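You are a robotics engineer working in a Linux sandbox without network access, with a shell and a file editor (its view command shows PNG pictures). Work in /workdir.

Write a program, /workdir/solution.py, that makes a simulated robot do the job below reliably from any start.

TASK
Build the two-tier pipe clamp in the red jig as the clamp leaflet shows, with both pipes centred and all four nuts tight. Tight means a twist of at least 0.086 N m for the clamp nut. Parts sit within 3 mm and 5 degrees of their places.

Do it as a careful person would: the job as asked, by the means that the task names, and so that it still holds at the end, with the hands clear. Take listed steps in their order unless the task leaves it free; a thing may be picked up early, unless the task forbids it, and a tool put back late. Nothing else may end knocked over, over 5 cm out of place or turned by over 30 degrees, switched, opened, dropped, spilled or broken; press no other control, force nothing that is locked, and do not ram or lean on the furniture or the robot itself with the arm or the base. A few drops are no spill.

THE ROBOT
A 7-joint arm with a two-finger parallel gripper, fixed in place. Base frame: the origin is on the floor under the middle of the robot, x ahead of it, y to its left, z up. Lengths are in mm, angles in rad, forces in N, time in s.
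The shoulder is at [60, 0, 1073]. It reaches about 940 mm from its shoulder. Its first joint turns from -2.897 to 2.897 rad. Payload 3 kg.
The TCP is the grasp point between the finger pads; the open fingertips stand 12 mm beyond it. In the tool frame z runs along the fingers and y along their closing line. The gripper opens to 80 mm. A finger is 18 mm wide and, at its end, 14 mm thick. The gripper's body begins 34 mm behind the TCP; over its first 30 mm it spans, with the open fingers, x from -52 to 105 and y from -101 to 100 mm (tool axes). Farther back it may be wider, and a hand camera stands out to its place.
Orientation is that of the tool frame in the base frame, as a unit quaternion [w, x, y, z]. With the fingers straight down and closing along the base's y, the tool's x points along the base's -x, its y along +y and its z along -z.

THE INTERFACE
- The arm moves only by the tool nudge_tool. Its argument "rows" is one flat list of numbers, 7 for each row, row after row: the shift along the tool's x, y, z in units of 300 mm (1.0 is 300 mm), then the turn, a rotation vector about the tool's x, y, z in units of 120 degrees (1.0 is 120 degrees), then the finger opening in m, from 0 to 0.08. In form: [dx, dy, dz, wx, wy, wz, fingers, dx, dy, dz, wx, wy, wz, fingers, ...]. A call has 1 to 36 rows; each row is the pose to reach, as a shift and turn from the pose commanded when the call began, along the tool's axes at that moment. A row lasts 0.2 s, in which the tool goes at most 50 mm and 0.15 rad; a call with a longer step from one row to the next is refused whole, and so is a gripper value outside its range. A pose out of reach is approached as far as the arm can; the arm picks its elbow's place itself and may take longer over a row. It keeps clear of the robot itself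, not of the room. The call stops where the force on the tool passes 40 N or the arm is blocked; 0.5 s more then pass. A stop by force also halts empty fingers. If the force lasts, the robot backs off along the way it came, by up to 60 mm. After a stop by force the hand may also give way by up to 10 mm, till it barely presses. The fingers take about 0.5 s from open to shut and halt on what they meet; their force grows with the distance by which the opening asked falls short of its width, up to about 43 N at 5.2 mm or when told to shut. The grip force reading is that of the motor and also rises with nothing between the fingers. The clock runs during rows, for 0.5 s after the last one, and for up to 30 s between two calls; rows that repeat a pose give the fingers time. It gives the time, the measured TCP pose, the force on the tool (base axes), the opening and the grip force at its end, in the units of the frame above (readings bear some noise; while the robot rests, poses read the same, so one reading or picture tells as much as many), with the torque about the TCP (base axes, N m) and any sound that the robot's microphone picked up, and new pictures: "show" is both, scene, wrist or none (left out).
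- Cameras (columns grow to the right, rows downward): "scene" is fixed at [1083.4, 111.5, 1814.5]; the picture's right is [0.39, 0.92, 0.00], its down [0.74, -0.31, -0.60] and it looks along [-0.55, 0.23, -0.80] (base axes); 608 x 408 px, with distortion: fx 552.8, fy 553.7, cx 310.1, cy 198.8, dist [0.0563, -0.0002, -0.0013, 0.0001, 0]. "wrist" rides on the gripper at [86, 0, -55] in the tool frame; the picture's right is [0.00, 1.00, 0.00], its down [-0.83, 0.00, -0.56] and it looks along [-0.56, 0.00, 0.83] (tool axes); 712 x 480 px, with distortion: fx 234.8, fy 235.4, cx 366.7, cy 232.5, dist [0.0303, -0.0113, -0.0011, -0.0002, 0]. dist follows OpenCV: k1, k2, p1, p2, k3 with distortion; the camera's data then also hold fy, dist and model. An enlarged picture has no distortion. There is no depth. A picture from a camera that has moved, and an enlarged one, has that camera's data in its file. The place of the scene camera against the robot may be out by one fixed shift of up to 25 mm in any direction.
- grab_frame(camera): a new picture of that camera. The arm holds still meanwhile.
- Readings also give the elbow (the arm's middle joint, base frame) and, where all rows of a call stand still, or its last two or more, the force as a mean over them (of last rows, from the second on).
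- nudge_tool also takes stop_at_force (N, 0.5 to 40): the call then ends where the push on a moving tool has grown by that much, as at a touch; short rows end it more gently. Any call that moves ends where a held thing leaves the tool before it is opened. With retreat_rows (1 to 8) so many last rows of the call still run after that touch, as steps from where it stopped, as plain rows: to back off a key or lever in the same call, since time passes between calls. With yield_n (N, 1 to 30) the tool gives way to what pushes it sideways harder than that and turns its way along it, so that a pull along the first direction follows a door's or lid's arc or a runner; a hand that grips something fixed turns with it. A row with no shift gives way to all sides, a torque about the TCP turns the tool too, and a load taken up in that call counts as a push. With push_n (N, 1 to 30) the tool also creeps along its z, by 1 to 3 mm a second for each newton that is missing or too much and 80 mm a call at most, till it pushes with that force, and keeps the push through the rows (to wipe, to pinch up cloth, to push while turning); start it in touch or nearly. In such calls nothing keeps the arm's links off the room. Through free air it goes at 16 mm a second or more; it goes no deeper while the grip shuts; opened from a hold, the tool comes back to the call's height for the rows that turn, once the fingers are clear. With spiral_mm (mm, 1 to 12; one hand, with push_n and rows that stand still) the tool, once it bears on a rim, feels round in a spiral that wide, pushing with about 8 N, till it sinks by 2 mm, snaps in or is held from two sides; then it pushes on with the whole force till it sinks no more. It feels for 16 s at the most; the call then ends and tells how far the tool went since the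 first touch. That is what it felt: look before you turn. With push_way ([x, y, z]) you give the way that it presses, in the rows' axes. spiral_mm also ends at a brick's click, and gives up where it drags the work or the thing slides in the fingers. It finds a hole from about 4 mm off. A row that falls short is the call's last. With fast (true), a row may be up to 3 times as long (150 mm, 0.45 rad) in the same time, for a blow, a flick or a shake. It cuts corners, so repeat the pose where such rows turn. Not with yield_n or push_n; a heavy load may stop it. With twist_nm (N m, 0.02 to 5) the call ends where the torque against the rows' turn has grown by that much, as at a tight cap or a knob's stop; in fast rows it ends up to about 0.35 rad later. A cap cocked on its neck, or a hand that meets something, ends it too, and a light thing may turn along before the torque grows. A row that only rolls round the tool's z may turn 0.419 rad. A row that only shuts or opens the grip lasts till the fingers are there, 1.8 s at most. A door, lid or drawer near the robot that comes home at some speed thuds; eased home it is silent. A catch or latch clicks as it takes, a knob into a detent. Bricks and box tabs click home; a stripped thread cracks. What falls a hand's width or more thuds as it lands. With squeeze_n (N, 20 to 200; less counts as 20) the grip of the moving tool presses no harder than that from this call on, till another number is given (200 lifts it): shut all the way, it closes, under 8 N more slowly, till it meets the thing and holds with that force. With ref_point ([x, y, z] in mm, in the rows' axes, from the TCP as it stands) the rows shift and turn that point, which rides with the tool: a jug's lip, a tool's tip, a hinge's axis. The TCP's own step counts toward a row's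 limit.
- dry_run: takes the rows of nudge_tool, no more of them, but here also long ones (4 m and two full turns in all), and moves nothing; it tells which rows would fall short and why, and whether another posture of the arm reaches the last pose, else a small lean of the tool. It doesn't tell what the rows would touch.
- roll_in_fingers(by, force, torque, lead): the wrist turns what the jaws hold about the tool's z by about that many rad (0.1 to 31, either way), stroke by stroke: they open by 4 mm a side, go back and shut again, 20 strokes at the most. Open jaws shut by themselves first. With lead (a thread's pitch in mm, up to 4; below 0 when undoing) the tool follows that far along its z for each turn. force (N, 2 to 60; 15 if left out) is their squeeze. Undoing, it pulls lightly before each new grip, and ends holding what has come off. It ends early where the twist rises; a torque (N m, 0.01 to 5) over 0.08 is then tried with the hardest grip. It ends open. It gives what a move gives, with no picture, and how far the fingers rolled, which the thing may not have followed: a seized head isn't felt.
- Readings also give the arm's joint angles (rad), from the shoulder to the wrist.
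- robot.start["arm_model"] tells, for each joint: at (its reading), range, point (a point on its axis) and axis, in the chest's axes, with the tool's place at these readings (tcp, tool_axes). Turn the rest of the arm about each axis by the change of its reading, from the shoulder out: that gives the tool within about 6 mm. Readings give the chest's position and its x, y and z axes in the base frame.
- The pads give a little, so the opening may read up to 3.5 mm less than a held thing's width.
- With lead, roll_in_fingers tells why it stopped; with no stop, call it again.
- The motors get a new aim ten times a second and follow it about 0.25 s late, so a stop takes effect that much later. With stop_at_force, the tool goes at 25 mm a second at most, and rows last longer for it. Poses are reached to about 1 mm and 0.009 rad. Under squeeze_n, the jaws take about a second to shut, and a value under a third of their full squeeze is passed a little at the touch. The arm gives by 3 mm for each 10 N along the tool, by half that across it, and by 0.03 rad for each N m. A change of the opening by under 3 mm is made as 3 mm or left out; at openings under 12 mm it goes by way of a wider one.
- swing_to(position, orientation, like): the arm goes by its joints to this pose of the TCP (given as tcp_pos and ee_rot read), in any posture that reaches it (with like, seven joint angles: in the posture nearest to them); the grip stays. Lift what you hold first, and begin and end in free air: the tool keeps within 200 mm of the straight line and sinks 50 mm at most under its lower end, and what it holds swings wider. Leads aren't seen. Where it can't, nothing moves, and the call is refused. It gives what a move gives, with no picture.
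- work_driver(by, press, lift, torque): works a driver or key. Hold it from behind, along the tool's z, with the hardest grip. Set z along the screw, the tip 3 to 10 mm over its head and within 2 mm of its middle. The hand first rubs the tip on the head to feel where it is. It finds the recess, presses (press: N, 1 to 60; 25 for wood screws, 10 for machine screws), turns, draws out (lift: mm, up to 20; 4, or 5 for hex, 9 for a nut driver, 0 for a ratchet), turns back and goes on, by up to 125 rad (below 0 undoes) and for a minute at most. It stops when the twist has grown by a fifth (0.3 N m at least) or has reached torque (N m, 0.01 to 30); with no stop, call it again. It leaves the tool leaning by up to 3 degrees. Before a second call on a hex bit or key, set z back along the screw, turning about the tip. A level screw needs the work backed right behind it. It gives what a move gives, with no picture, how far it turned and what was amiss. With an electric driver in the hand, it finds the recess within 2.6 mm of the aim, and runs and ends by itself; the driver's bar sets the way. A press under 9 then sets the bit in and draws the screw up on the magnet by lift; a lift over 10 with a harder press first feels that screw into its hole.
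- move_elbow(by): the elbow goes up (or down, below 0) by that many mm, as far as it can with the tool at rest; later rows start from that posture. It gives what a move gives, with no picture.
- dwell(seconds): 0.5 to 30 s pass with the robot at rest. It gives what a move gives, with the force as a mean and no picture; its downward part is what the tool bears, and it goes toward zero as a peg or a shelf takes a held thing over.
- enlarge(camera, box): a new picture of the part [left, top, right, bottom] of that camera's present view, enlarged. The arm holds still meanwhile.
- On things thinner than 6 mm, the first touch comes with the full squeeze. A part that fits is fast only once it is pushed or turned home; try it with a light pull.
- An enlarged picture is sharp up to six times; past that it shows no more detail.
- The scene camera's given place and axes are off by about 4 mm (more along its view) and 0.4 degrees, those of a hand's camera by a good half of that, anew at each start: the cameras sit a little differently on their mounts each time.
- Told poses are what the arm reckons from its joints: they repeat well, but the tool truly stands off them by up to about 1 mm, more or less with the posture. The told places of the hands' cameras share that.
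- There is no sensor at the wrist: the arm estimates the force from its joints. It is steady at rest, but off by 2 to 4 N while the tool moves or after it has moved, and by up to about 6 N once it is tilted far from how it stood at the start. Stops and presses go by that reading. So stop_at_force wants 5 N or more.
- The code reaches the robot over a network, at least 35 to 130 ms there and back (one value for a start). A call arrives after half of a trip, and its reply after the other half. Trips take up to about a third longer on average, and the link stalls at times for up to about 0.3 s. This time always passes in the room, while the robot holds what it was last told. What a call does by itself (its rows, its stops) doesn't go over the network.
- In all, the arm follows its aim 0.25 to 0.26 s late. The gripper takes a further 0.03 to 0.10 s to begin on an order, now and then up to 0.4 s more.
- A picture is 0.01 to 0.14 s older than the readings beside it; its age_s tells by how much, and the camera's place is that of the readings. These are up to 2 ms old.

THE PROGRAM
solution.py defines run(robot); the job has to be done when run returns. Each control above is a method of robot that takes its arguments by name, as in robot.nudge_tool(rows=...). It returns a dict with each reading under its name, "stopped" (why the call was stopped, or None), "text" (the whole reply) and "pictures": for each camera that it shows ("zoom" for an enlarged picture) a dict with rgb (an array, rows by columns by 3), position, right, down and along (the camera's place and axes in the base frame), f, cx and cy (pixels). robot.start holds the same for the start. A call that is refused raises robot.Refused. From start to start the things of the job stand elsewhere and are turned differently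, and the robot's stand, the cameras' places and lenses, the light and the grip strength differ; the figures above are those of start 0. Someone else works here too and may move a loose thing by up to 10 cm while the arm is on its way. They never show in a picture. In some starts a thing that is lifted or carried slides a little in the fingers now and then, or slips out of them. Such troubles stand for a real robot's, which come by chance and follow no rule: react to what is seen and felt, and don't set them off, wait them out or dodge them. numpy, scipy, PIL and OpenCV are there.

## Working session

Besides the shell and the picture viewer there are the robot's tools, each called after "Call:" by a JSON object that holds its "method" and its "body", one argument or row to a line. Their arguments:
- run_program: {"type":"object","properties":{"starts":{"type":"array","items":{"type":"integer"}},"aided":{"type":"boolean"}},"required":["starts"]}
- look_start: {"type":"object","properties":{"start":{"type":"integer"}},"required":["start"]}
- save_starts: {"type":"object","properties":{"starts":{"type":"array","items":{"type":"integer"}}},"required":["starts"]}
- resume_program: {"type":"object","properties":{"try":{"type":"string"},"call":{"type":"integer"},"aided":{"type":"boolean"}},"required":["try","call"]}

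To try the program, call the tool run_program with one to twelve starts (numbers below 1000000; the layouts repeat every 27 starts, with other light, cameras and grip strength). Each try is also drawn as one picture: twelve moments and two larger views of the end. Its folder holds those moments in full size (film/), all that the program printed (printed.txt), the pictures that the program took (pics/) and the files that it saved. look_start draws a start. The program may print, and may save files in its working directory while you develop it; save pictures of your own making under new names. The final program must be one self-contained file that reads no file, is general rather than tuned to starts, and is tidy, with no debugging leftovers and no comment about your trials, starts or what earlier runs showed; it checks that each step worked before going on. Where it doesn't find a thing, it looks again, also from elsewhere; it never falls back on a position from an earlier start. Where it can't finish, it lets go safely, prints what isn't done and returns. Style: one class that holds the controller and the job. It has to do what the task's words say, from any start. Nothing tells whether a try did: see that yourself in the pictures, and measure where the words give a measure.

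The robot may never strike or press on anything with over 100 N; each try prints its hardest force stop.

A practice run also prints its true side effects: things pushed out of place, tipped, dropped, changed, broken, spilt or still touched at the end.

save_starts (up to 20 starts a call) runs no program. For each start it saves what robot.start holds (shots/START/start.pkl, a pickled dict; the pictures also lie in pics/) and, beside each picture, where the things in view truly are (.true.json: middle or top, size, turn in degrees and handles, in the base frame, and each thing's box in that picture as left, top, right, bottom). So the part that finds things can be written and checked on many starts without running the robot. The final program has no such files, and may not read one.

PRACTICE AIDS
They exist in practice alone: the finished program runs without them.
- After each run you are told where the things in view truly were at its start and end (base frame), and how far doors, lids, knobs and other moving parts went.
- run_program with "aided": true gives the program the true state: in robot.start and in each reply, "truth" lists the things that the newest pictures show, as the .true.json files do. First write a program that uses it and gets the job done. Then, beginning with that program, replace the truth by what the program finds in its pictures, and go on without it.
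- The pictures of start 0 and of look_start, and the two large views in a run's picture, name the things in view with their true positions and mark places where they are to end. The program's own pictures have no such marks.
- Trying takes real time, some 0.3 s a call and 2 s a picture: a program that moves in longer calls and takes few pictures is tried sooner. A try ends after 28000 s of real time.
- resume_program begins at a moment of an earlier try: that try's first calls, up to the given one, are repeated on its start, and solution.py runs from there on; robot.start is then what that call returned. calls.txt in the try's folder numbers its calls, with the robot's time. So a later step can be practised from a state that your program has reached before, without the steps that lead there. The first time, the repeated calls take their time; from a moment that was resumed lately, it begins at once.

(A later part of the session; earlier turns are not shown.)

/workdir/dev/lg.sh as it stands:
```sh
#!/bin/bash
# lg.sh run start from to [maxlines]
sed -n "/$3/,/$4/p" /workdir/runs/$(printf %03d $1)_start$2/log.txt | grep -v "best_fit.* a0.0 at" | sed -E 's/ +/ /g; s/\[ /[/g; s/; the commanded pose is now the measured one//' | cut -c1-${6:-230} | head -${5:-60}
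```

Call:
{"method": "run_program", "body": {
  "starts": [98,100,101,102,94,108,109,110]
}}

```text
start 98: the program ran to its end; ended at 697 s after 670 calls; force stops 0; side effects: none; picture: runs/024_start98/film.png
truly, at the start (base frame, mm): red clamp jig middle [385.0, 492.0, 760.0], turned -47.0 degrees; stud plate middle [466.0, 566.0, 807.0], turned -47.0 degrees; green half shell middle [212.0, 516.0, 759.0], turned -47.0 degrees; green half shell middle [149.0, 532.0, 759.0], turned 141.0 degrees; thick steel pipe middle [301.0, 413.0, 761.0], turned -138.0 degrees; green half shell middle [131.0, 604.0, 759.0], turned -47.0 degrees; green half shell middle [290.0, 587.0, 759.0], turned -47.0 degrees; gold spacer plate middle [396.0, 318.0, 759.0], turned -47.0 degrees; gold spacer plate middle [437.0, 274.0, 759.0], turned -47.0 degrees; black half shell middle [288.0, 778.0, 757.0], turned 176.0 degrees; black half shell middle [137.0, 698.0, 752.0], turned 161.0 degrees; thin steel pipe middle [595.0, 427.0, 758.0], turned 43.0 degrees; black half shell middle [367.0, 659.0, 757.0], turned -47.0 degrees; black half shell middle [326.0, 703.0, 757.0], turned -47.0 degrees; silver cover plate middle [469.0, 386.0, 760.0], turned -47.0 degrees; silver cover plate middle [510.0, 342.0, 760.0], turned -47.0 degrees
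truly, at the end (base frame, mm): red clamp jig middle [385.0, 492.0, 760.0], turned -47.0 degrees; stud plate middle [384.0, 492.0, 815.0], turned -47.0 degrees; green half shell middle [350.0, 529.0, 782.0], turned -47.0 degrees; green half shell middle [418.0, 455.0, 782.0], turned 133.0 degrees; thick steel pipe middle [385.0, 491.0, 792.0], turned 43.0 degrees; green half shell middle [419.0, 455.0, 802.0], turned -47.0 degrees; green half shell middle [351.0, 529.0, 802.0], turned -47.0 degrees; gold spacer plate middle [350.0, 528.0, 814.0], turned -48.0 degrees; gold spacer plate middle [418.0, 455.0, 814.0], turned -47.0 degrees; black half shell middle [351.0, 529.0, 824.0], turned 132.0 degrees; black half shell middle [418.0, 455.0, 824.0], turned 132.0 degrees; thin steel pipe middle [384.0, 492.0, 832.0], turned -138.0 degrees; black half shell middle [351.0, 529.0, 840.0], turned -48.0 degrees; black half shell middle [419.0, 454.0, 840.0], turned -47.0 degrees; silver cover plate middle [351.0, 528.0, 851.0], turned -48.0 degrees; silver cover plate middle [418.0, 456.0, 851.0], turned -47.0 degrees
['0drop', '1stage', '3stage', '5drop', '6drop', '8stage', '9drop']
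built 15 real 1290 ['0:slip', '1:staged', '3:staged', '5:slip', '6:slip', '6:the hand met something on its way to the gold spacer plate', '8:the arm fell short', '8:staged', '9:slip', '13:gone']

start 100: the program ran to its end; ended at 774 s after 815 calls; force stops 0; side effects: none; picture: runs/024_start100/film.png
truly, at the start (base frame, mm): red clamp jig middle [156.0, 531.0, 760.0], turned -5.0 degrees; stud plate middle [166.0, 641.0, 807.0], turned -5.0 degrees; green half shell middle [9.0, 382.0, 759.0], turned 17.0 degrees; green half shell middle [-49.0, 439.0, 759.0], turned -5.0 degrees; thick steel pipe middle [145.0, 417.0, 761.0], turned -96.0 degrees; green half shell middle [-108.0, 445.0, 759.0], turned -5.0 degrees; green half shell middle [21.0, 538.0, 759.0], turned -5.0 degrees; gold spacer plate middle [280.0, 409.0, 759.0], turned -5.0 degrees; gold spacer plate middle [340.0, 404.0, 759.0], turned -5.0 degrees; black half shell middle [-39.0, 544.0, 757.0], turned -5.0 degrees; black half shell middle [-193.0, 462.0, 748.0], turned 119.0 degrees; thin steel pipe middle [355.0, 623.0, 758.0], turned 85.0 degrees; black half shell middle [30.0, 643.0, 757.0], turned -5.0 degrees; black half shell middle [-30.0, 649.0, 757.0], turned -5.0 degrees; silver cover plate middle [289.0, 509.0, 760.0], turned -5.0 degrees; silver cover plate middle [349.0, 503.0, 760.0], turned -5.0 degrees
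truly, at the end (base frame, mm): red clamp jig middle [156.0, 531.0, 760.0], turned -5.0 degrees; stud plate middle [156.0, 531.0, 815.0], turned -6.0 degrees; green half shell middle [106.0, 537.0, 782.0], turned 174.0 degrees; green half shell middle [204.0, 526.0, 802.0], turned 174.0 degrees; thick steel pipe middle [156.0, 532.0, 792.0], turned 84.0 degrees; green half shell middle [106.0, 537.0, 802.0], turned -6.0 degrees; green half shell middle [206.0, 526.0, 782.0], turned 174.0 degrees; gold spacer plate middle [106.0, 536.0, 814.0], turned -6.0 degrees; gold spacer plate middle [205.0, 525.0, 814.0], turned -5.0 degrees; black half shell middle [105.0, 536.0, 824.0], turned -6.0 degrees; black half shell middle [205.0, 526.0, 824.0], turned -6.0 degrees; thin steel pipe middle [156.0, 531.0, 832.0], turned 85.0 degrees; black half shell middle [106.0, 535.0, 840.0], turned -6.0 degrees; black half shell middle [205.0, 526.0, 840.0], turned -6.0 degrees; silver cover plate middle [206.0, 526.0, 851.0], turned -5.0 degrees; silver cover plate middle [106.0, 536.0, 851.0], turned -5.0 degrees
['0stage', '2flip', '4drop', '7drop', '13stage', '14stage']
built 15 real 1371 ['0:staged', '2:staged', '2:staged', '2:gone', '3:slip', '3:slip', '4:slip', '5:staged', '5:staged', '7:slip', '8:the black half shell has left the fingers', '8:the fingers missed the black half shell', '8:gone', '13:staged', '14:staged']

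start 101: the program ran to its end; ended at 825 s after 754 calls; force stops 0; side effects: none; picture: runs/024_start101/film.png
truly, at the start (base frame, mm): red clamp jig middle [441.0, 425.0, 760.0], turned -4.0 degrees; stud plate middle [449.0, 535.0, 807.0], turned -4.0 degrees; green half shell middle [308.0, 266.0, 757.0], turned 105.0 degrees; green half shell middle [247.0, 340.0, 759.0], turned -87.0 degrees; thick steel pipe middle [433.0, 311.0, 761.0], turned -95.0 degrees; green half shell middle [179.0, 334.0, 759.0], turned -4.0 degrees; green half shell middle [306.0, 430.0, 759.0], turned -4.0 degrees; gold spacer plate middle [568.0, 306.0, 759.0], turned -4.0 degrees; gold spacer plate middle [628.0, 301.0, 759.0], turned -4.0 degrees; black half shell middle [72.0, 309.0, 748.0], turned -127.0 degrees; black half shell middle [207.0, 601.0, 757.0], turned 159.0 degrees; thin steel pipe middle [639.0, 521.0, 758.0], turned 86.0 degrees; black half shell middle [314.0, 535.0, 757.0], turned -4.0 degrees; black half shell middle [254.0, 539.0, 757.0], turned -4.0 degrees; silver cover plate middle [575.0, 406.0, 760.0], turned -4.0 degrees; silver cover plate middle [635.0, 401.0, 760.0], turned -4.0 degrees
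truly, at the end (base frame, mm): red clamp jig middle [441.0, 423.0, 760.0], turned -5.0 degrees; stud plate middle [441.0, 423.0, 815.0], turned 176.0 degrees; green half shell middle [490.0, 419.0, 802.0], turned 176.0 degrees; green half shell middle [391.0, 427.0, 782.0], turned 176.0 degrees; thick steel pipe middle [441.0, 423.0, 792.0], turned -93.0 degrees; green half shell middle [391.0, 427.0, 802.0], turned -5.0 degrees; green half shell middle [490.0, 419.0, 782.0], turned 176.0 degrees; gold spacer plate middle [391.0, 428.0, 814.0], turned -5.0 degrees; gold spacer plate middle [491.0, 419.0, 814.0], turned -4.0 degrees; black half shell middle [491.0, 420.0, 824.0], turned 176.0 degrees; black half shell middle [391.0, 426.0, 824.0], turned 176.0 degrees; thin steel pipe middle [440.0, 423.0, 832.0], turned 86.0 degrees; black half shell middle [391.0, 426.0, 840.0], turned -4.0 degrees; black half shell middle [491.0, 419.0, 840.0], turned -3.0 degrees; silver cover plate middle [490.0, 419.0, 851.0], turned -4.0 degrees; silver cover plate middle [391.0, 427.0, 851.0], turned -4.0 degrees
['0stage', '1drop', '2flip', '5drop', '7drop', '8jig', '12stage', '13drop', '14drop']
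built 15 real 1542 ['0:staged', '1:slip', '2:staged', '2:staged', '5:slip', '5:staged', '5:staged', '7:slip', '12:staged', '13:slip', '13:gone', '13:gone', '13:staged', '14:slip']

start 102: the program ran to its end; ended at 1165 s after 1182 calls; force stops 0; side effects: none; picture: runs/024_start102/film.png
truly, at the start (base frame, mm): red clamp jig middle [265.0, 494.0, 760.0], turned -47.0 degrees; stud plate middle [346.0, 569.0, 807.0], turned -47.0 degrees; green half shell middle [93.0, 517.0, 759.0], turned -47.0 degrees; green half shell middle [109.0, 617.0, 759.0], turned -36.0 degrees; thick steel pipe middle [182.0, 415.0, 761.0], turned -137.0 degrees; green half shell middle [11.0, 604.0, 759.0], turned -47.0 degrees; green half shell middle [169.0, 589.0, 759.0], turned -47.0 degrees; gold spacer plate middle [278.0, 320.0, 759.0], turned -47.0 degrees; gold spacer plate middle [319.0, 276.0, 759.0], turned -47.0 degrees; black half shell middle [-21.0, 713.0, 748.0], turned 31.0 degrees; black half shell middle [110.0, 718.0, 757.0], turned -55.0 degrees; thin steel pipe middle [476.0, 431.0, 758.0], turned 43.0 degrees; black half shell middle [246.0, 661.0, 757.0], turned -47.0 degrees; black half shell middle [205.0, 704.0, 757.0], turned -47.0 degrees; silver cover plate middle [351.0, 388.0, 760.0], turned -47.0 degrees; silver cover plate middle [392.0, 345.0, 760.0], turned -47.0 degrees
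truly, at the end (base frame, mm): red clamp jig middle [265.0, 494.0, 760.0], turned -47.0 degrees; stud plate middle [265.0, 494.0, 815.0], turned -47.0 degrees; green half shell middle [231.0, 530.0, 782.0], turned -47.0 degrees; green half shell middle [299.0, 457.0, 782.0], turned -47.0 degrees; thick steel pipe middle [265.0, 494.0, 792.0], turned -136.0 degrees; green half shell middle [299.0, 458.0, 802.0], turned -46.0 degrees; green half shell middle [232.0, 531.0, 802.0], turned -47.0 degrees; gold spacer plate middle [232.0, 531.0, 814.0], turned -48.0 degrees; gold spacer plate middle [299.0, 457.0, 814.0], turned -45.0 degrees; black half shell middle [299.0, 458.0, 824.0], turned -47.0 degrees; black half shell middle [230.0, 531.0, 824.0], turned -47.0 degrees; thin steel pipe middle [254.0, 505.0, 832.0], turned 43.0 degrees; black half shell middle [246.0, 661.0, 757.0], turned -47.0 degrees; black half shell middle [205.0, 704.0, 757.0], turned -47.0 degrees; clamp nut middle [655.0, 319.0, 744.0], turned -136.0 degrees; clamp nut middle [562.0, 268.0, 744.0], turned -83.0 degrees
['0drop', '6jig', '9jig', '10drop']
.py", line 1704, in choose2
    return choose(step)
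  File "solution.py", line 1360, in choose
    raise RuntimeError(f"no {step.shape.name} is to be found")
RuntimeError: no thin pipe is to be found

built 10 real 1803 ['0:slip', '10:slip', '10:the thin pipe does not sit in its place', '10:gone', '10:no thin pipe is to be found', '10:no thin pipe is to be found', '10:no thin pipe is to be found', '10:no thin pipe is to be found', '10:no thin pipe is to be found', '10:no thin pipe is to be found', '10:no thin pipe is to be found', '10:no thin pipe is to be found', '10:no thin pipe is to be found']

start 94: the program ran to its end; ended at 814 s after 751 calls; force stops 0; side effects: none; picture: runs/024_start94/film.png
truly, at the start (base frame, mm): red clamp jig middle [416.0, 558.0, 760.0], turned -47.0 degrees; stud plate middle [497.0, 632.0, 807.0], turned -47.0 degrees; green half shell middle [225.0, 570.0, 759.0], turned -94.0 degrees; green half shell middle [93.0, 742.0, 750.0], turned -125.0 degrees; thick steel pipe middle [332.0, 480.0, 761.0], turned -138.0 degrees; green half shell middle [162.0, 670.0, 759.0], turned -47.0 degrees; green half shell middle [321.0, 653.0, 759.0], turned -47.0 degrees; gold spacer plate middle [427.0, 384.0, 759.0], turned -47.0 degrees; gold spacer plate middle [468.0, 340.0, 759.0], turned -47.0 degrees; black half shell middle [187.0, 802.0, 748.0], turned 113.0 degrees; black half shell middle [336.0, 837.0, 757.0], turned -16.0 degrees; thin steel pipe middle [626.0, 493.0, 758.0], turned 43.0 degrees; black half shell middle [398.0, 725.0, 757.0], turned -47.0 degrees; black half shell middle [357.0, 769.0, 757.0], turned -47.0 degrees; silver cover plate middle [500.0, 452.0, 760.0], turned -47.0 degrees; silver cover plate middle [541.0, 408.0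, 760.0], turned -47.0 degrees
truly, at the end (base frame, mm): red clamp jig middle [415.0, 557.0, 760.0], turned -47.0 degrees; stud plate middle [415.0, 557.0, 815.0], turned -47.0 degrees; green half shell middle [383.0, 594.0, 782.0], turned -48.0 degrees; green half shell middle [449.0, 522.0, 782.0], turned 132.0 degrees; thick steel pipe middle [416.0, 558.0, 792.0], turned -138.0 degrees; green half shell middle [450.0, 521.0, 802.0], turned -48.0 degrees; green half shell middle [381.0, 595.0, 802.0], turned -48.0 degrees; gold spacer plate middle [381.0, 593.0, 814.0], turned -47.0 degrees; gold spacer plate middle [450.0, 520.0, 814.0], turned -48.0 degrees; black half shell middle [449.0, 521.0, 840.0], turned -48.0 degrees; black half shell middle [381.0, 594.0, 824.0], turned -47.0 degrees; thin steel pipe middle [415.0, 558.0, 832.0], turned -137.0 degrees; black half shell middle [381.0, 594.0, 840.0], turned -48.0 degrees; black half shell middle [449.0, 521.0, 824.0], turned -47.0 degrees; silver cover plate middle [450.0, 521.0, 851.0], turned -47.0 degrees; silver cover plate middle [381.0, 594.0, 851.0], turned -48.0 degrees
['0jig', '4stage', '7stage', '9flip', '13drop']
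built 15 real 1523 ['4:staged', '7:staged', '8:the hand met something on its way to the black half shell', '9:staged', '9:gone', '9:staged', '9:gone', '12:the hand met something on its way to the black half shell', '12:staged', '12:gone', '12:staged', '12:staged', '13:slip', '13:gone', '13:staged']

start 108: the program ran to its end; ended at 690 s after 700 calls; force stops 0; side effects: none; picture: runs/024_start108/film.png
truly, at the start (base frame, mm): red clamp jig middle [347.0, 474.0, 760.0], turned 3.0 degrees; stud plate middle [342.0, 584.0, 807.0], turned 3.0 degrees; green half shell middle [218.0, 357.0, 759.0], turned 3.0 degrees; green half shell middle [167.0, 300.0, 758.0], turned 14.0 degrees; thick steel pipe middle [353.0, 359.0, 761.0], turned -88.0 degrees; green half shell middle [98.0, 351.0, 759.0], turned 3.0 degrees; green half shell middle [213.0, 462.0, 759.0], turned 3.0 degrees; gold spacer plate middle [488.0, 371.0, 759.0], turned 3.0 degrees; gold spacer plate middle [548.0, 374.0, 759.0], turned 3.0 degrees; black half shell middle [98.0, 450.0, 757.0], turned 104.0 degrees; black half shell middle [6.0, 419.0, 748.0], turned -13.0 degrees; thin steel pipe middle [531.0, 594.0, 758.0], turned 93.0 degrees; black half shell middle [207.0, 567.0, 757.0], turned 3.0 degrees; black half shell middle [147.0, 564.0, 757.0], turned 3.0 degrees; silver cover plate middle [483.0, 471.0, 760.0], turned 3.0 degrees; silver cover plate middle [542.0, 474.0, 760.0], turned 3.0 degrees
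truly, at the end (base frame, mm): red clamp jig middle [347.0, 474.0, 760.0], turned 3.0 degrees; stud plate middle [347.0, 474.0, 815.0], turned 3.0 degrees; green half shell middle [397.0, 476.0, 782.0], turned 3.0 degrees; green half shell middle [297.0, 471.0, 802.0], turned -178.0 degrees; thick steel pipe middle [347.0, 473.0, 792.0], turned -88.0 degrees; green half shell middle [396.0, 476.0, 802.0], turned 3.0 degrees; green half shell middle [297.0, 471.0, 782.0], turned -177.0 degrees; gold spacer plate middle [397.0, 477.0, 814.0], turned 3.0 degrees; gold spacer plate middle [298.0, 472.0, 814.0], turned -177.0 degrees; black half shell middle [397.0, 476.0, 824.0], turned 3.0 degrees; black half shell middle [298.0, 471.0, 824.0], turned 3.0 degrees; thin steel pipe middle [348.0, 473.0, 832.0], turned 93.0 degrees; black half shell middle [397.0, 476.0, 840.0], turned -177.0 degrees; black half shell middle [297.0, 471.0, 840.0], turned 3.0 degrees; silver cover plate middle [397.0, 477.0, 851.0], turned 3.0 degrees; silver cover plate middle [298.0, 471.0, 851.0], turned 2.0 degrees
['0drop', '1jig', '2flip', '5drop', '7jig', '9stage', '10stage', '11jig', '12drop', '13drop']
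built 15 real 1283 ['0:slip', '2:staged', '2:staged', '5:slip', '5:staged', '5:staged', '9:staged', '10:staged', '12:slip', '13:slip']

start 109: the program ran to its end; ended at 700 s after 702 calls; force stops 0; side effects: none; picture: runs/024_start109/film.png
truly, at the start (base frame, mm): red clamp jig middle [574.0, 37.0, 760.0], turned -51.0 degrees; stud plate middle [660.0, 105.0, 807.0], turned -51.0 degrees; green half shell middle [398.0, 100.0, 759.0], turned -66.0 degrees; green half shell middle [337.0, 261.0, 750.0], turned -80.0 degrees; thick steel pipe middle [484.0, -35.0, 761.0], turned -142.0 degrees; green half shell middle [329.0, 167.0, 759.0], turned -51.0 degrees; green half shell middle [486.0, 139.0, 759.0], turned -51.0 degrees; gold spacer plate middle [573.0, -138.0, 759.0], turned -51.0 degrees; gold spacer plate middle [610.0, -184.0, 759.0], turned -51.0 degrees; black half shell middle [448.0, 186.0, 757.0], turned -51.0 degrees; black half shell middle [533.0, 422.0, 748.0], turned -1.0 degrees; thin steel pipe middle [779.0, -43.0, 758.0], turned 39.0 degrees; black half shell middle [568.0, 204.0, 757.0], turned -51.0 degrees; black half shell middle [530.0, 251.0, 757.0], turned -51.0 degrees; silver cover plate middle [651.0, -75.0, 760.0], turned -51.0 degrees; silver cover plate middle [688.0, -122.0, 760.0], turned -51.0 degrees
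truly, at the end (base frame, mm): red clamp jig middle [575.0, 37.0, 760.0], turned -51.0 degrees; stud plate middle [575.0, 37.0, 815.0], turned -51.0 degrees; green half shell middle [544.0, 76.0, 782.0], turned -52.0 degrees; green half shell middle [607.0, -3.0, 782.0], turned 128.0 degrees; thick steel pipe middle [575.0, 37.0, 792.0], turned 38.0 degrees; green half shell middle [606.0, -2.0, 802.0], turned -51.0 degrees; green half shell middle [544.0, 76.0, 802.0], turned -52.0 degrees; gold spacer plate middle [543.0, 76.0, 814.0], turned -52.0 degrees; gold spacer plate middle [607.0, -3.0, 814.0], turned -51.0 degrees; black half shell middle [543.0, 75.0, 824.0], turned -51.0 degrees; black half shell middle [606.0, -3.0, 840.0], turned 129.0 degrees; thin steel pipe middle [575.0, 36.0, 832.0], turned 38.0 degrees; black half shell middle [543.0, 75.0, 840.0], turned -51.0 degrees; black half shell middle [606.0, -3.0, 824.0], turned 129.0 degrees; silver cover plate middle [544.0, 75.0, 851.0], turned -52.0 degrees; silver cover plate middle [606.0, -2.0, 851.0], turned -52.0 degrees
['0drop', '1drop', '5stage', '6drop', '9flip', '10stage', '11jig']
built 15 real 1364 ['0:slip', '1:slip', '5:staged', '6:slip', '9:the fingers missed the black half shell', '9:gone', '9:staged', '9:staged', '10:staged', '12:staged', '12:staged']

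start 110: the program ran to its end; ended at 695 s after 676 calls; force stops 0; side effects: none; picture: runs/024_start110/film.png
truly, at the start (base frame, mm): red clamp jig middle [376.0, 487.0, 760.0], turned -1.0 degrees; stud plate middle [378.0, 597.0, 807.0], turned -1.0 degrees; green half shell middle [240.0, 379.0, 759.0], turned -1.0 degrees; green half shell middle [180.0, 380.0, 759.0], turned -1.0 degrees; thick steel pipe middle [375.0, 372.0, 761.0], turned -91.0 degrees; green half shell middle [120.0, 381.0, 759.0], turned -1.0 degrees; green half shell middle [241.0, 484.0, 759.0], turned -1.0 degrees; gold spacer plate middle [510.0, 375.0, 759.0], turned -1.0 degrees; gold spacer plate middle [570.0, 375.0, 759.0], turned -1.0 degrees; black half shell middle [181.0, 485.0, 757.0], turned -1.0 degrees; black half shell middle [123.0, 546.0, 757.0], turned -155.0 degrees; thin steel pipe middle [568.0, 595.0, 758.0], turned 89.0 degrees; black half shell middle [243.0, 589.0, 757.0], turned -1.0 degrees; black half shell middle [183.0, 590.0, 757.0], turned -1.0 degrees; silver cover plate middle [511.0, 475.0, 760.0], turned -1.0 degrees; silver cover plate middle [571.0, 475.0, 760.0], turned -1.0 degrees
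truly, at the end (base frame, mm): red clamp jig middle [376.0, 487.0, 760.0], turned -1.0 degrees; stud plate middle [377.0, 488.0, 815.0], turned -1.0 degrees; green half shell middle [326.0, 489.0, 782.0], turned 0.0 degrees; green half shell middle [427.0, 487.0, 782.0], turned -1.0 degrees; thick steel pipe middle [377.0, 488.0, 792.0], turned 107.0 degrees; green half shell middle [427.0, 487.0, 802.0], turned -1.0 degrees; green half shell middle [327.0, 489.0, 802.0], turned -1.0 degrees; gold spacer plate middle [327.0, 489.0, 814.0], turned 177.0 degrees; gold spacer plate middle [427.0, 486.0, 814.0], turned -1.0 degrees; black half shell middle [326.0, 488.0, 824.0], turned 0.0 degrees; black half shell middle [426.0, 488.0, 840.0], turned 0.0 degrees; thin steel pipe middle [377.0, 488.0, 832.0], turned 90.0 degrees; black half shell middle [427.0, 488.0, 824.0], turned 0.0 degrees; black half shell middle [327.0, 488.0, 840.0], turned -1.0 degrees; silver cover plate middle [327.0, 488.0, 851.0], turned -1.0 degrees; silver cover plate middle [426.0, 487.0, 851.0], turned -1.0 degrees
['0jig', '1jig', '5stage', '6drop', '9flip', '11jig', '12drop', '13drop']
built 15 real 1355 ['5:staged', '6:slip', '9:staged', '9:staged', '12:slip', '12:staged', '12:staged', '13:slip']
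```

```bash
cd /workdir; sed -n '/DONE 10/,$p' runs/024_start102/log.txt | sed -E 's/ +/ /g; s/\[ /[/g' | cut -c1-170 | head -60
```

```text
 337.0 DONE 10 black half shell cpu 5.2 real 683
 337.0 grasp thin pipe [188.9 108.9 12.4] y179.8 t0.0 grip [-12. 0. 6.] y-180.0 t180.0 w 18 awk 0.6 strain 0.0 lean 0.00 cost 3.6 wt 0.8 cpu 0.3
 342.1 v111 settle thin pipe m0.67 d [0. -0.1 0.7] a0.0 at [475.6 431. 757.4] y133.3 t0.0
 342.1 v111 best_fit thin pipe m0.67 d [0. -0.1 -1.2] a0.0 at [475.6 431. 757.5] y133.3 t0.0
 342.1 grasp thin pipe [189. 108.9 13.1] y179.8 t0.0 grip [-12. 0. 6.] y-180.0 t180.0 w 18 awk 0.6 strain 0.0 lean 0.00 cost 1.9 wt 0.8 cpu 0.2
 347.5 felt short 0.0 F [0.4, -1.4, -1.0]
 349.9 taken gap 17.3 q [0.2 0.5 0.6 2. -0.4 0.8 -1.3]
 349.9 INJECT drop
 355.2 felt short 0.0 F [0.9, -0.4, -1.8]
 359.1 SETBACK RuntimeError('left the tool')
 365.9 area v112 [195. 97.6 0. ]
 365.9 v113 settle thin pipe m0.80 d [-0.1 -0.3 7.9] a0.1 at [464.4 427.2 763.8] y133.2 t0.0
 365.9 v113 best_fit thin pipe m0.34 d [-0.5 0.2 3.3] a0.1 at [464.9 426.7 761.2] y133.2 t0.0
 365.9 grasp thin pipe [184.1 98.2 19.4] y179.8 t0.0 grip [10.6 0. 8.3] y180.0 t168.5 w 18 awk 1.7 strain 0.0 lean 0.20 cost 4.2 wt 0.7 cpu 0.4
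 371.7 v114 settle thin pipe m0.78 d [-0.4 -0.1 0.3] a0.0 at [464. 427.1 764. ] y133.3 t0.0
 371.7 v114 best_fit thin pipe m0.42 d [-1.5 1. 5.7] a0.1 at [464.5 426.5 761.5] y133.3 t0.0
 371.7 grasp thin pipe [183.9 97.8 19.6] y179.8 t0.0 grip [10.6 0. 8.3] y180.0 t168.5 w 18 awk 1.7 strain 0.0 lean 0.20 cost 2.9 wt 0.7 cpu 0.2
 374.8 felt short 0.0 F [-0.4, -0.1, -0.1]
 377.3 taken gap 17.5 q [0.4 0.4 0.5 2. -0.6 0.8 -1.1]
 377.3 v115 fit thin pipe m0.68 d [-0.2 -0.4 -0.2] a0.2 at [10.1 -0.4 7.3] y179.9 t168.4
 377.3 v115 best_fit thin pipe m0.68 d [0. 0. 0.] a0.0 at [10.1 -0.4 7.3] y179.9 t168.4
 379.9 v116 fit thin pipe m0.27 d [-0. 1.3 4. ] a0.4 at [10.2 0.8 11.3] y179.7 t168.0
 379.9 v116 best_fit thin pipe m0.61 d [-0.5 -0.3 -3.6] a3.7 at [9.8 0.5 7.7] y-179.9 t164.4
 379.9 v117 fit stud plate m0.72 d [-0. 0.1 0.1] a0.0 at [264.7 493.9 815. ] y133.0 t0.0
 381.7 v118 fit thin pipe m0.53 d [-0.7 -0.8 3.8] a3.5 at [9.5 -0.3 11.6] y179.8 t167.8
 381.7 v118 best_fit thin pipe m0.75 d [2.8 0.5 6.4] a4.6 at [12.2 0.3 18. ] y-179.8 t163.2
 381.7 v119 fit stud plate m0.76 d [0.3 0. -0. ] a0.0 at [265. 493.9 814.9] y133.0 t0.0
 383.7 v120 fit thin pipe m0.35 d [0.1 0.2 0.1] a0.2 at [7.6 0.5 16.7] y-179.7 t163.4
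 383.7 v120 best_fit thin pipe m0.77 d [15.1 0.1 4.6] a0.1 at [22.8 0.5 21.3] y-179.8 t163.5
 383.7 v121 fit stud plate m0.69 d [-0.4 0.1 0. ] a0.0 at [264.6 494.1 815. ] y133.0 t0.0
 385.4 v122 fit thin pipe m0.51 d [-3.6 0.3 -0.7] a0.5 at [19.1 0.8 20.5] y-179.8 t164.0
 385.4 v122 best_fit thin pipe m0.76 d [2.1 0. 0.6] a0.0 at [21.3 0.8 21.1] y-179.8 t164.0
 385.4 v123 fit stud plate m0.75 d [0. -0.1 -0.1] a0.0 at [264.7 493.9 814.9] y133.0 t0.0
 389.3 felt short 0.0 F [1.1, 0.4, -1.4]
 389.3 lowered [0.1 0.4 0.1] y0.0 t0.1 fall 0.0 F [1.1, 0.4, -1.4]
 394.2 v124 fit stud plate m0.66 d [0.5 -0.2 -0.1] a0.1 at [265.1 493.7 814.8] y133.0 t0.1
 394.2 v124 best_fit stud plate m0.66 d [0. 0. 0.] a0.0 at [265.2 493.7 814.8] y133.0 t0.1
 394.2 v125 best_fit thin pipe m0.48 d [-18.5 20.2 -0.7] a0.1 at [254.8 505.1 831.1] y133.1 t0.0
 396.2 v126 fit stud plate m0.58 d [-0.3 0.5 -0.1] a0.1 at [264.9 494.2 814.7] y132.9 t0.1
 396.2 v126 best_fit stud plate m0.58 d [0. 0. -0.] a0.0 at [264.9 494.2 814.7] y132.9 t0.1
 396.2 v127 best_fit thin pipe m0.22 d [-16.2 18.2 -1.4] a0.2 at [256.8 503.7 830.3] y133.2 t0.0
 396.2 v127 fit thin pipe m0.45 d [-2.3 2.9 6.6] a5.4 at [254.5 506.6 836.9] y133.3 t5.4
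 396.2 v127 best_fit thin pipe m0.45 d [-0.1 0.1 0.3] a0.4 at [254.4 506.7 837.2] y133.3 t5.8
 396.2 seating None
 396.2 SETBACK RuntimeError('the thin pipe does not sit in its place')
 398.0 grasp thin pipe [-17.9 0.4 92.6] y179.9 t5.4 grip [-12. 0. 6.] y180.0 t180.0 w 18 awk 0.8 strain 0.0 lean 0.09 cost 2.1 wt 0.4 cpu 0.2
 401.6 v128 settle thin pipe m0.50 d [-0.5 -0.3 -6.2] a5.4 at [254. 506.2 830.8] y133.1 t0.0
 401.6 v128 best_fit thin pipe m0.25 d [-5.5 -1.8 -0.3] a3.5 at [197.7 555.8 763.4] y132.1 t0.0
 401.6 SETBACK RuntimeError('the thin pipe was no longer where it had been seen')
 407.9 area v129 [-10.7 0.4 -0. ]
 407.9 v130 settle thin pipe m0.77 d [-3.7 3.5 1.1] a5.9 at [231.2 527. 756.5] y133.1 t5.9
 407.9 v130 best_fit thin pipe m0.63 d [-0.5 -1.6 0.9] a1.2 at [230. 528.4 758.3] y133.3 t0.0
 407.9 v131 settle thin pipe m0.60 d [-6. 5.3 -12.7] a0.4 at [231.5 526.7 763.2] y133.1 t0.0
 407.9 v131 best_fit thin pipe m0.59 d [0.4 0.4 0.2] a0.5 at [229.9 528.1 758.6] y132.8 t0.0
 407.9 v132 settle thin pipe m0.25 d [4.2 -8.2 -7. ] a0.2 at [258.5 496.8 809. ] y132.8 t0.0
 407.9 v132 best_fit thin pipe m0.00 d [0. 0. 0.] a0.0 at [262.3 506.1 754.9] y134.2 t0.0
 407.9 v133 settle thin pipe m0.37 d [-0.3 -0.1 -2.1] a0.1 at [254.6 504.7 832.8] y133.1 t0.0
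 407.9 v133 best_fit thin pipe m0.00 d [0. 0. 0.] a0.0 at [256. 500.1 758.3] y128.4 t0.0
 407.9 v134 settle thin pipe m0.23 d [-1.3 15. 13.1] a0.1 at [259.2 515.5 874.9] y133.1 t0.0
 407.9 v134 best_fit thin pipe m0.19 d [-2.4 33.5 -2.3] a1.3 at [257.4 533. 755.6] y134.2 t0.0
```

```bash
cd /workdir && dev/lg.sh 24 94 "DONE 8" "taken" 14 200; echo; dev/lg.sh 24 100 "DONE 8" "lowered" 24 200; echo; dev/lg.sh 24 98 "DONE 8" "taken" 12 200; echo; dev/lg.sh 24 98 "DONE 6" "lowered" 24 200 | tail -17; echo;  dev/lg.sh 24 98 "DONE 13" "taken" 12 200
```

```text
 359.1 DONE 8 gold spacer plate cpu 12.2 real 724
 359.1 grasp black half shell [-260.9 128.5 12.3] y-148.1 t0.0 grip [-16. -0. 20.1] y90.0 t154.4 w 30 awk 7.1 strain 1.1 lean 0.45 cost 10.3 wt -0.7 cpu 1.1
 364.4 v114 settle black half shell m0.81 d [-0.6 1.1 -1.2] a0.4 at [336.7 837.8 754.6] y165.0 t0.0
 364.4 grasp black half shell [-262.2 128.8 11.2] y-147.8 t0.0 grip [-18. 0. 19.] y90.0 t157.1 w 30 awk 6.6 strain 1.7 lean 0.40 cost 9.8 wt -0.7 cpu 0.2
 370.3 felt short 2.8 F [-0.5, 0.7, -0.4]
 371.3 SETBACK RuntimeError('the hand met something on its way to the black half shell')
 372.9 grasp black half shell [-262.2 128.8 11.2] y-147.8 t0.0 grip [16.5 -0. 20.5] y-90.0 t155.6 w 30 awk 7.2 strain 2.0 lean 0.43 cost 11.6 wt 2.4 cpu 1.3
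 382.0 v115 settle black half shell m0.74 d [-0.3 -1.3 0.8] a0.3 at [336.4 836.6 755.5] y164.7 t0.0
 382.0 grasp black half shell [-261.5 127.7 12. ] y-148.1 t0.0 grip [18. -0. 19.] y-90.0 t157.1 w 30 awk 6.6 strain 2.0 lean 0.40 cost 9.8 wt 2.4 cpu 0.2
 387.2 felt short 1.8 F [0.6, 0.4, -1.4]
 389.7 taken gap 29.8 q [1.5 1.1 -0.4 1. 0.5 0.8 -3.4]

 529.4 DONE 8 gold spacer plate cpu 4.2 real 896
 529.4 grasp black half shell [-193.8 -5.5 12.6] y-180.0 t0.0 grip [0. 0. 10.5] y-180.0 t180.0 w 70 awk 1.1 strain 0.0 lean 0.00 cost 2.8 wt 0.5 cpu 0.3
 534.4 v121 settle black half shell m0.90 d [-0.8 0.3 -0.5] a0.1 at [-39.5 544. 756.1] y174.8 t0.0
 534.4 grasp black half shell [-194.5 -5.3 12.1] y179.9 t0.0 grip [0. 0. 10.5] y180.0 t180.0 w 70 awk 1.1 strain 0.0 lean 0.00 cost 1.9 wt 0.5 cpu 0.3
 539.6 felt short 0.0 F [-1.4, -1.7, -0.4]
 542.4 taken gap 59.0 q [1.6 0.3 0.2 2.2 -0.1 0.7 -1.2]
 542.4 v122 fit black half shell m0.07 d [-0.8 0.2 1. ] a3.0 at [-1.2 0.2 12.1] y179.9 t176.8
 542.4 v122 best_fit black half shell m0.11 d [9.5 0.8 -2.8] a13.5 at [8.3 1. 9.3] y-179.8 t169.3
 542.4 call dwell {'seconds': 2} -> t 546.0 tcp [-39.8, 543.9, 898.8] F [-1.9, -1.5, -0.9] T [0.17, -0.17, 0.01] gap 0.0 q7 -1.248
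 542.4 SOUND ['heard: thud']
 546.0 SETBACK RuntimeError('the black half shell has left the fingers')
 546.0 call nudge_tool {} -> stopped in row 1: the held thing left the tool; the commanded pose is t 546.5 tcp [-39.8, 543.9, 898.8] F [-1.9, -1.5, -0.9] T [0.16, -0.19, -0.01] gap 0.0 q7 -1.248
 552.1 area v123 [-194.8 -5.4 0. ]
 552.1 v124 settle black half shell m0.84 d [-0.2 -0.2 2.5] a0.0 at [-30.6 548.6 757. ] y1.8 t0.0
 552.1 grasp black half shell [-186.1 0.1 13. ] y7.0 t0.0 grip [6. 0. 10.5] y-0.0 t180.0 w 70 awk 1.7 strain 0.0 lean 0.00 cost 3.5 wt 0.6 cpu 0.4
 557.6 v125 settle black half shell m0.88 d [-1.1 0.5 -1.1] a0.3 at [-31.6 549.1 755.9] y1.6 t0.0
 557.6 grasp black half shell [-187.2 0.5 12. ] y6.7 t0.0 grip [6. 0. 10.5] y-0.0 t180.0 w 70 awk 1.7 strain 0.0 lean 0.00 cost 2.5 wt 0.6 cpu 0.3
 563.0 felt short 0.0 F [-1.8, -1.8, -1.0]
 565.3 SETBACK RuntimeError('the fingers missed the black half shell')
 567.3 grasp black half shell [-187.2 0.5 12. ] y6.7 t0.0 grip [-2.1 0. 10.3] y-0.0 t168.5 w 70 awk 2.2 strain 0.0 lean 0.20 cost 3.5 wt 0.6 cpu 0.4
 569.9 v126 settle black half shell m0.03 d [0. 8. 9.2] a6.7 at [-31.6 557. 765.1] y-5.2 t0.0
 569.9 SETBACK RuntimeError('the black half shell was no longer where it had been seen')
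 576.4 area v127 [-196.1 -0.6 0. ]
 576.4 v128 settle black half shell m0.77 d [0.1 -0.2 2. ] a0.0 at [-77.3 577.1 756.5] y175.0 t0.0

 462.8 DONE 8 gold spacer plate cpu 1.7 real 824
 462.8 grasp black half shell [-276.1 124.8 13.3] y-136.9 t0.0 grip [-12. 0. 11.1] y90.0 t168.5 w 30 awk 4.4 strain 0.0 lean 0.20 cost 6.1 wt -0.6 cpu 0.2
 467.6 SETBACK RuntimeError('the arm fell short')
 469.3 grasp black half shell [-276.1 124.8 13.3] y-136.9 t0.0 grip [1.5 0. 7.2] y90.0 t168.5 w 30 awk 4.2 strain 0.3 lean 0.20 cost 5.4 wt -0.6 cpu 0.2
 471.9 v121 settle black half shell m0.89 d [0.4 -0.8 -0.7] a0.0 at [288.6 778.6 757.3] y176.0 t0.0
 471.9 grasp black half shell [-275.2 124.6 12.6] y-136.9 t0.0 grip [-21.8 0. 13.1] y90.0 t168.5 w 30 awk 4.9 strain 0.0 lean 0.20 cost 5.7 wt -0.6 cpu 0.2
 475.3 v122 settle black half shell m0.87 d [0.1 0.1 -0.1] a0.1 at [288.7 778.7 757.3] y175.9 t0.0
 475.3 grasp black half shell [-275.2 124.8 12.6] y-137.0 t0.0 grip [-21.8 -0. 13.1] y90.0 t168.5 w 30 awk 4.9 strain 0.0 lean 0.20 cost 5.7 wt -0.6 cpu 0.2
 481.1 felt short 0.0 F [-1.1, -0.8, -0.2]
 483.6 taken gap 29.7 q [0.9 1. 0.6 1.3 -0.6 0.9 0. ]

 379.1 felt short 0.0 F [0.8, -0.5, -0.9]
 382.7 SETBACK RuntimeError('left the tool')
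 389.9 area v104 [143.7 -97.6 0. ]
 389.9 v105 settle gold spacer plate m0.85 d [-1.1 1.4 9.6] a0.0 at [436.7 273.8 758.8] y132.9 t0.0
 389.9 v106 settle gold spacer plate m0.88 d [-0.2 0.1 8.5] a0.5 at [411.7 316.7 757.8] y132.9 t26.2
 389.9 v107 settle gold spacer plate m0.25 d [-2. -2.3 19. ] a0.5 at [439.6 350.4 768.2] y147.2 t0.0
 389.9 grasp gold spacer plate [147. -99.6 13.1] y180.0 t26.2 grip [-10. 0. 6.8] y180.0 t153.8 w 70 awk 3.5 strain 0.0 lean 0.00 cost 9.9 wt 0.8 cpu 1.5
 397.9 v108 settle gold spacer plate m0.88 d [0.2 0.4 -0.1] a0.2 at [411.9 317.1 757.6] y132.8 t26.1
 397.9 grasp gold spacer plate [146.8 -99.2 12.9] y179.9 t26.1 grip [-9.5 -0. 6.8] y-179.8 t153.9 w 70 awk 3.7 strain 0.0 lean 0.00 cost 12.3 wt 0.8 cpu 4.1
 405.2 call nudge_tool {'stop_at_force': 8.0} -> stopped in row 3: the force on the tool changed by as much as was aske t 406.4 tcp [419.5, 308.7, 774.0] F [-1.9, -1.9, -0.3] T [-0.03, -0.25, -0.23] g
 406.4 felt short 8.7 F [-1.9, -1.9, -0.3]
 407.3 SETBACK RuntimeError('the hand met something on its way to the gold spacer plate')
 409.1 grasp gold spacer plate [146.8 -99.2 12.9] y179.9 t26.1 grip [-6. 0. 8.1] y-180.0 t145.3 w 70 awk 3.9 strain 0.0 lean 0.15 cost 13.4 wt 0.8 cpu 4.1
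 415.6 v109 settle gold spacer plate m0.89 d [0.1 -0.5 -0.2] a1.0 at [411.9 316.6 757.4] y132.9 t27.1
 415.6 grasp gold spacer plate [147.2 -99.5 12.7] y180.0 t27.1 grip [-6. 0. 8.4] y180.0 t144.3 w 70 awk 4.0 strain 0.0 lean 0.15 cost 10.1 wt 0.8 cpu 4.7
 425.6 felt short 0.0 F [-0.9, 0.3, -2.0]
 428.6 taken gap 69.3 q [-0.3 0.2 1. 2.5 -0.5 0.6 -1.2]

 637.5 DONE 13 black half shell cpu 2.0 real 1169
 637.5 grasp silver cover plate [135.2 -9.9 16.1] y180.0 t0.0 grip [-6. -0. 6.] y180.0 t180.0 w 70 awk 0.6 strain 0.0 lean 0.00 cost 1.6 wt 0.8 cpu 0.1
 641.1 v157 settle silver cover plate m0.10 d [3. -2.8 0.8] a0.1 at [472.4 383.6 761.6] y132.7 t0.0
 641.1 SETBACK RuntimeError('the silver cover plate was no longer where it had been seen')
 648.2 area v158 [141.2 -9.9 0. ]
 648.2 v159 settle silver cover plate m0.96 d [-1.1 1.1 10.6] a0.0 at [509.7 341.6 761.3] y132.9 t0.0
 648.2 v160 settle silver cover plate m0.94 d [0.1 -0. 8.3] a1.4 at [478.4 376.4 759. ] y132.8 t24.2
 648.2 v161 settle silver cover plate m0.21 d [-2. -0. 18.1] a0.3 at [509.6 374.3 768.8] y42.7 t0.0
 648.2 v162 settle silver cover plate m0.20 d [1.4 3.7 18.3] a39.8 at [477.8 344.8 769. ] y42.0 t0.0
 648.2 grasp silver cover plate [148.6 -10.1 14.3] y179.9 t24.2 grip [4.5 0. 7.2] y-180.0 t167.2 w 70 awk 1.8 strain 0.0 lean 0.20 cost 3.5 wt 0.8 cpu 0.3
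 656.0 v163 settle silver cover plate m0.88 d [0.3 0.6 -0.2] a0.4 at [478.7 377. 758.7] y132.9 t24.6
 656.0 grasp silver cover plate [148.4 -9.4 14. ] y180.0 t24.6 grip [4.5 0. 7.2] y-180.0 t166.8 w 70 awk 1.8 strain 0.0 lean 0.20 cost 2.4 wt 0.8 cpu 0.1
```

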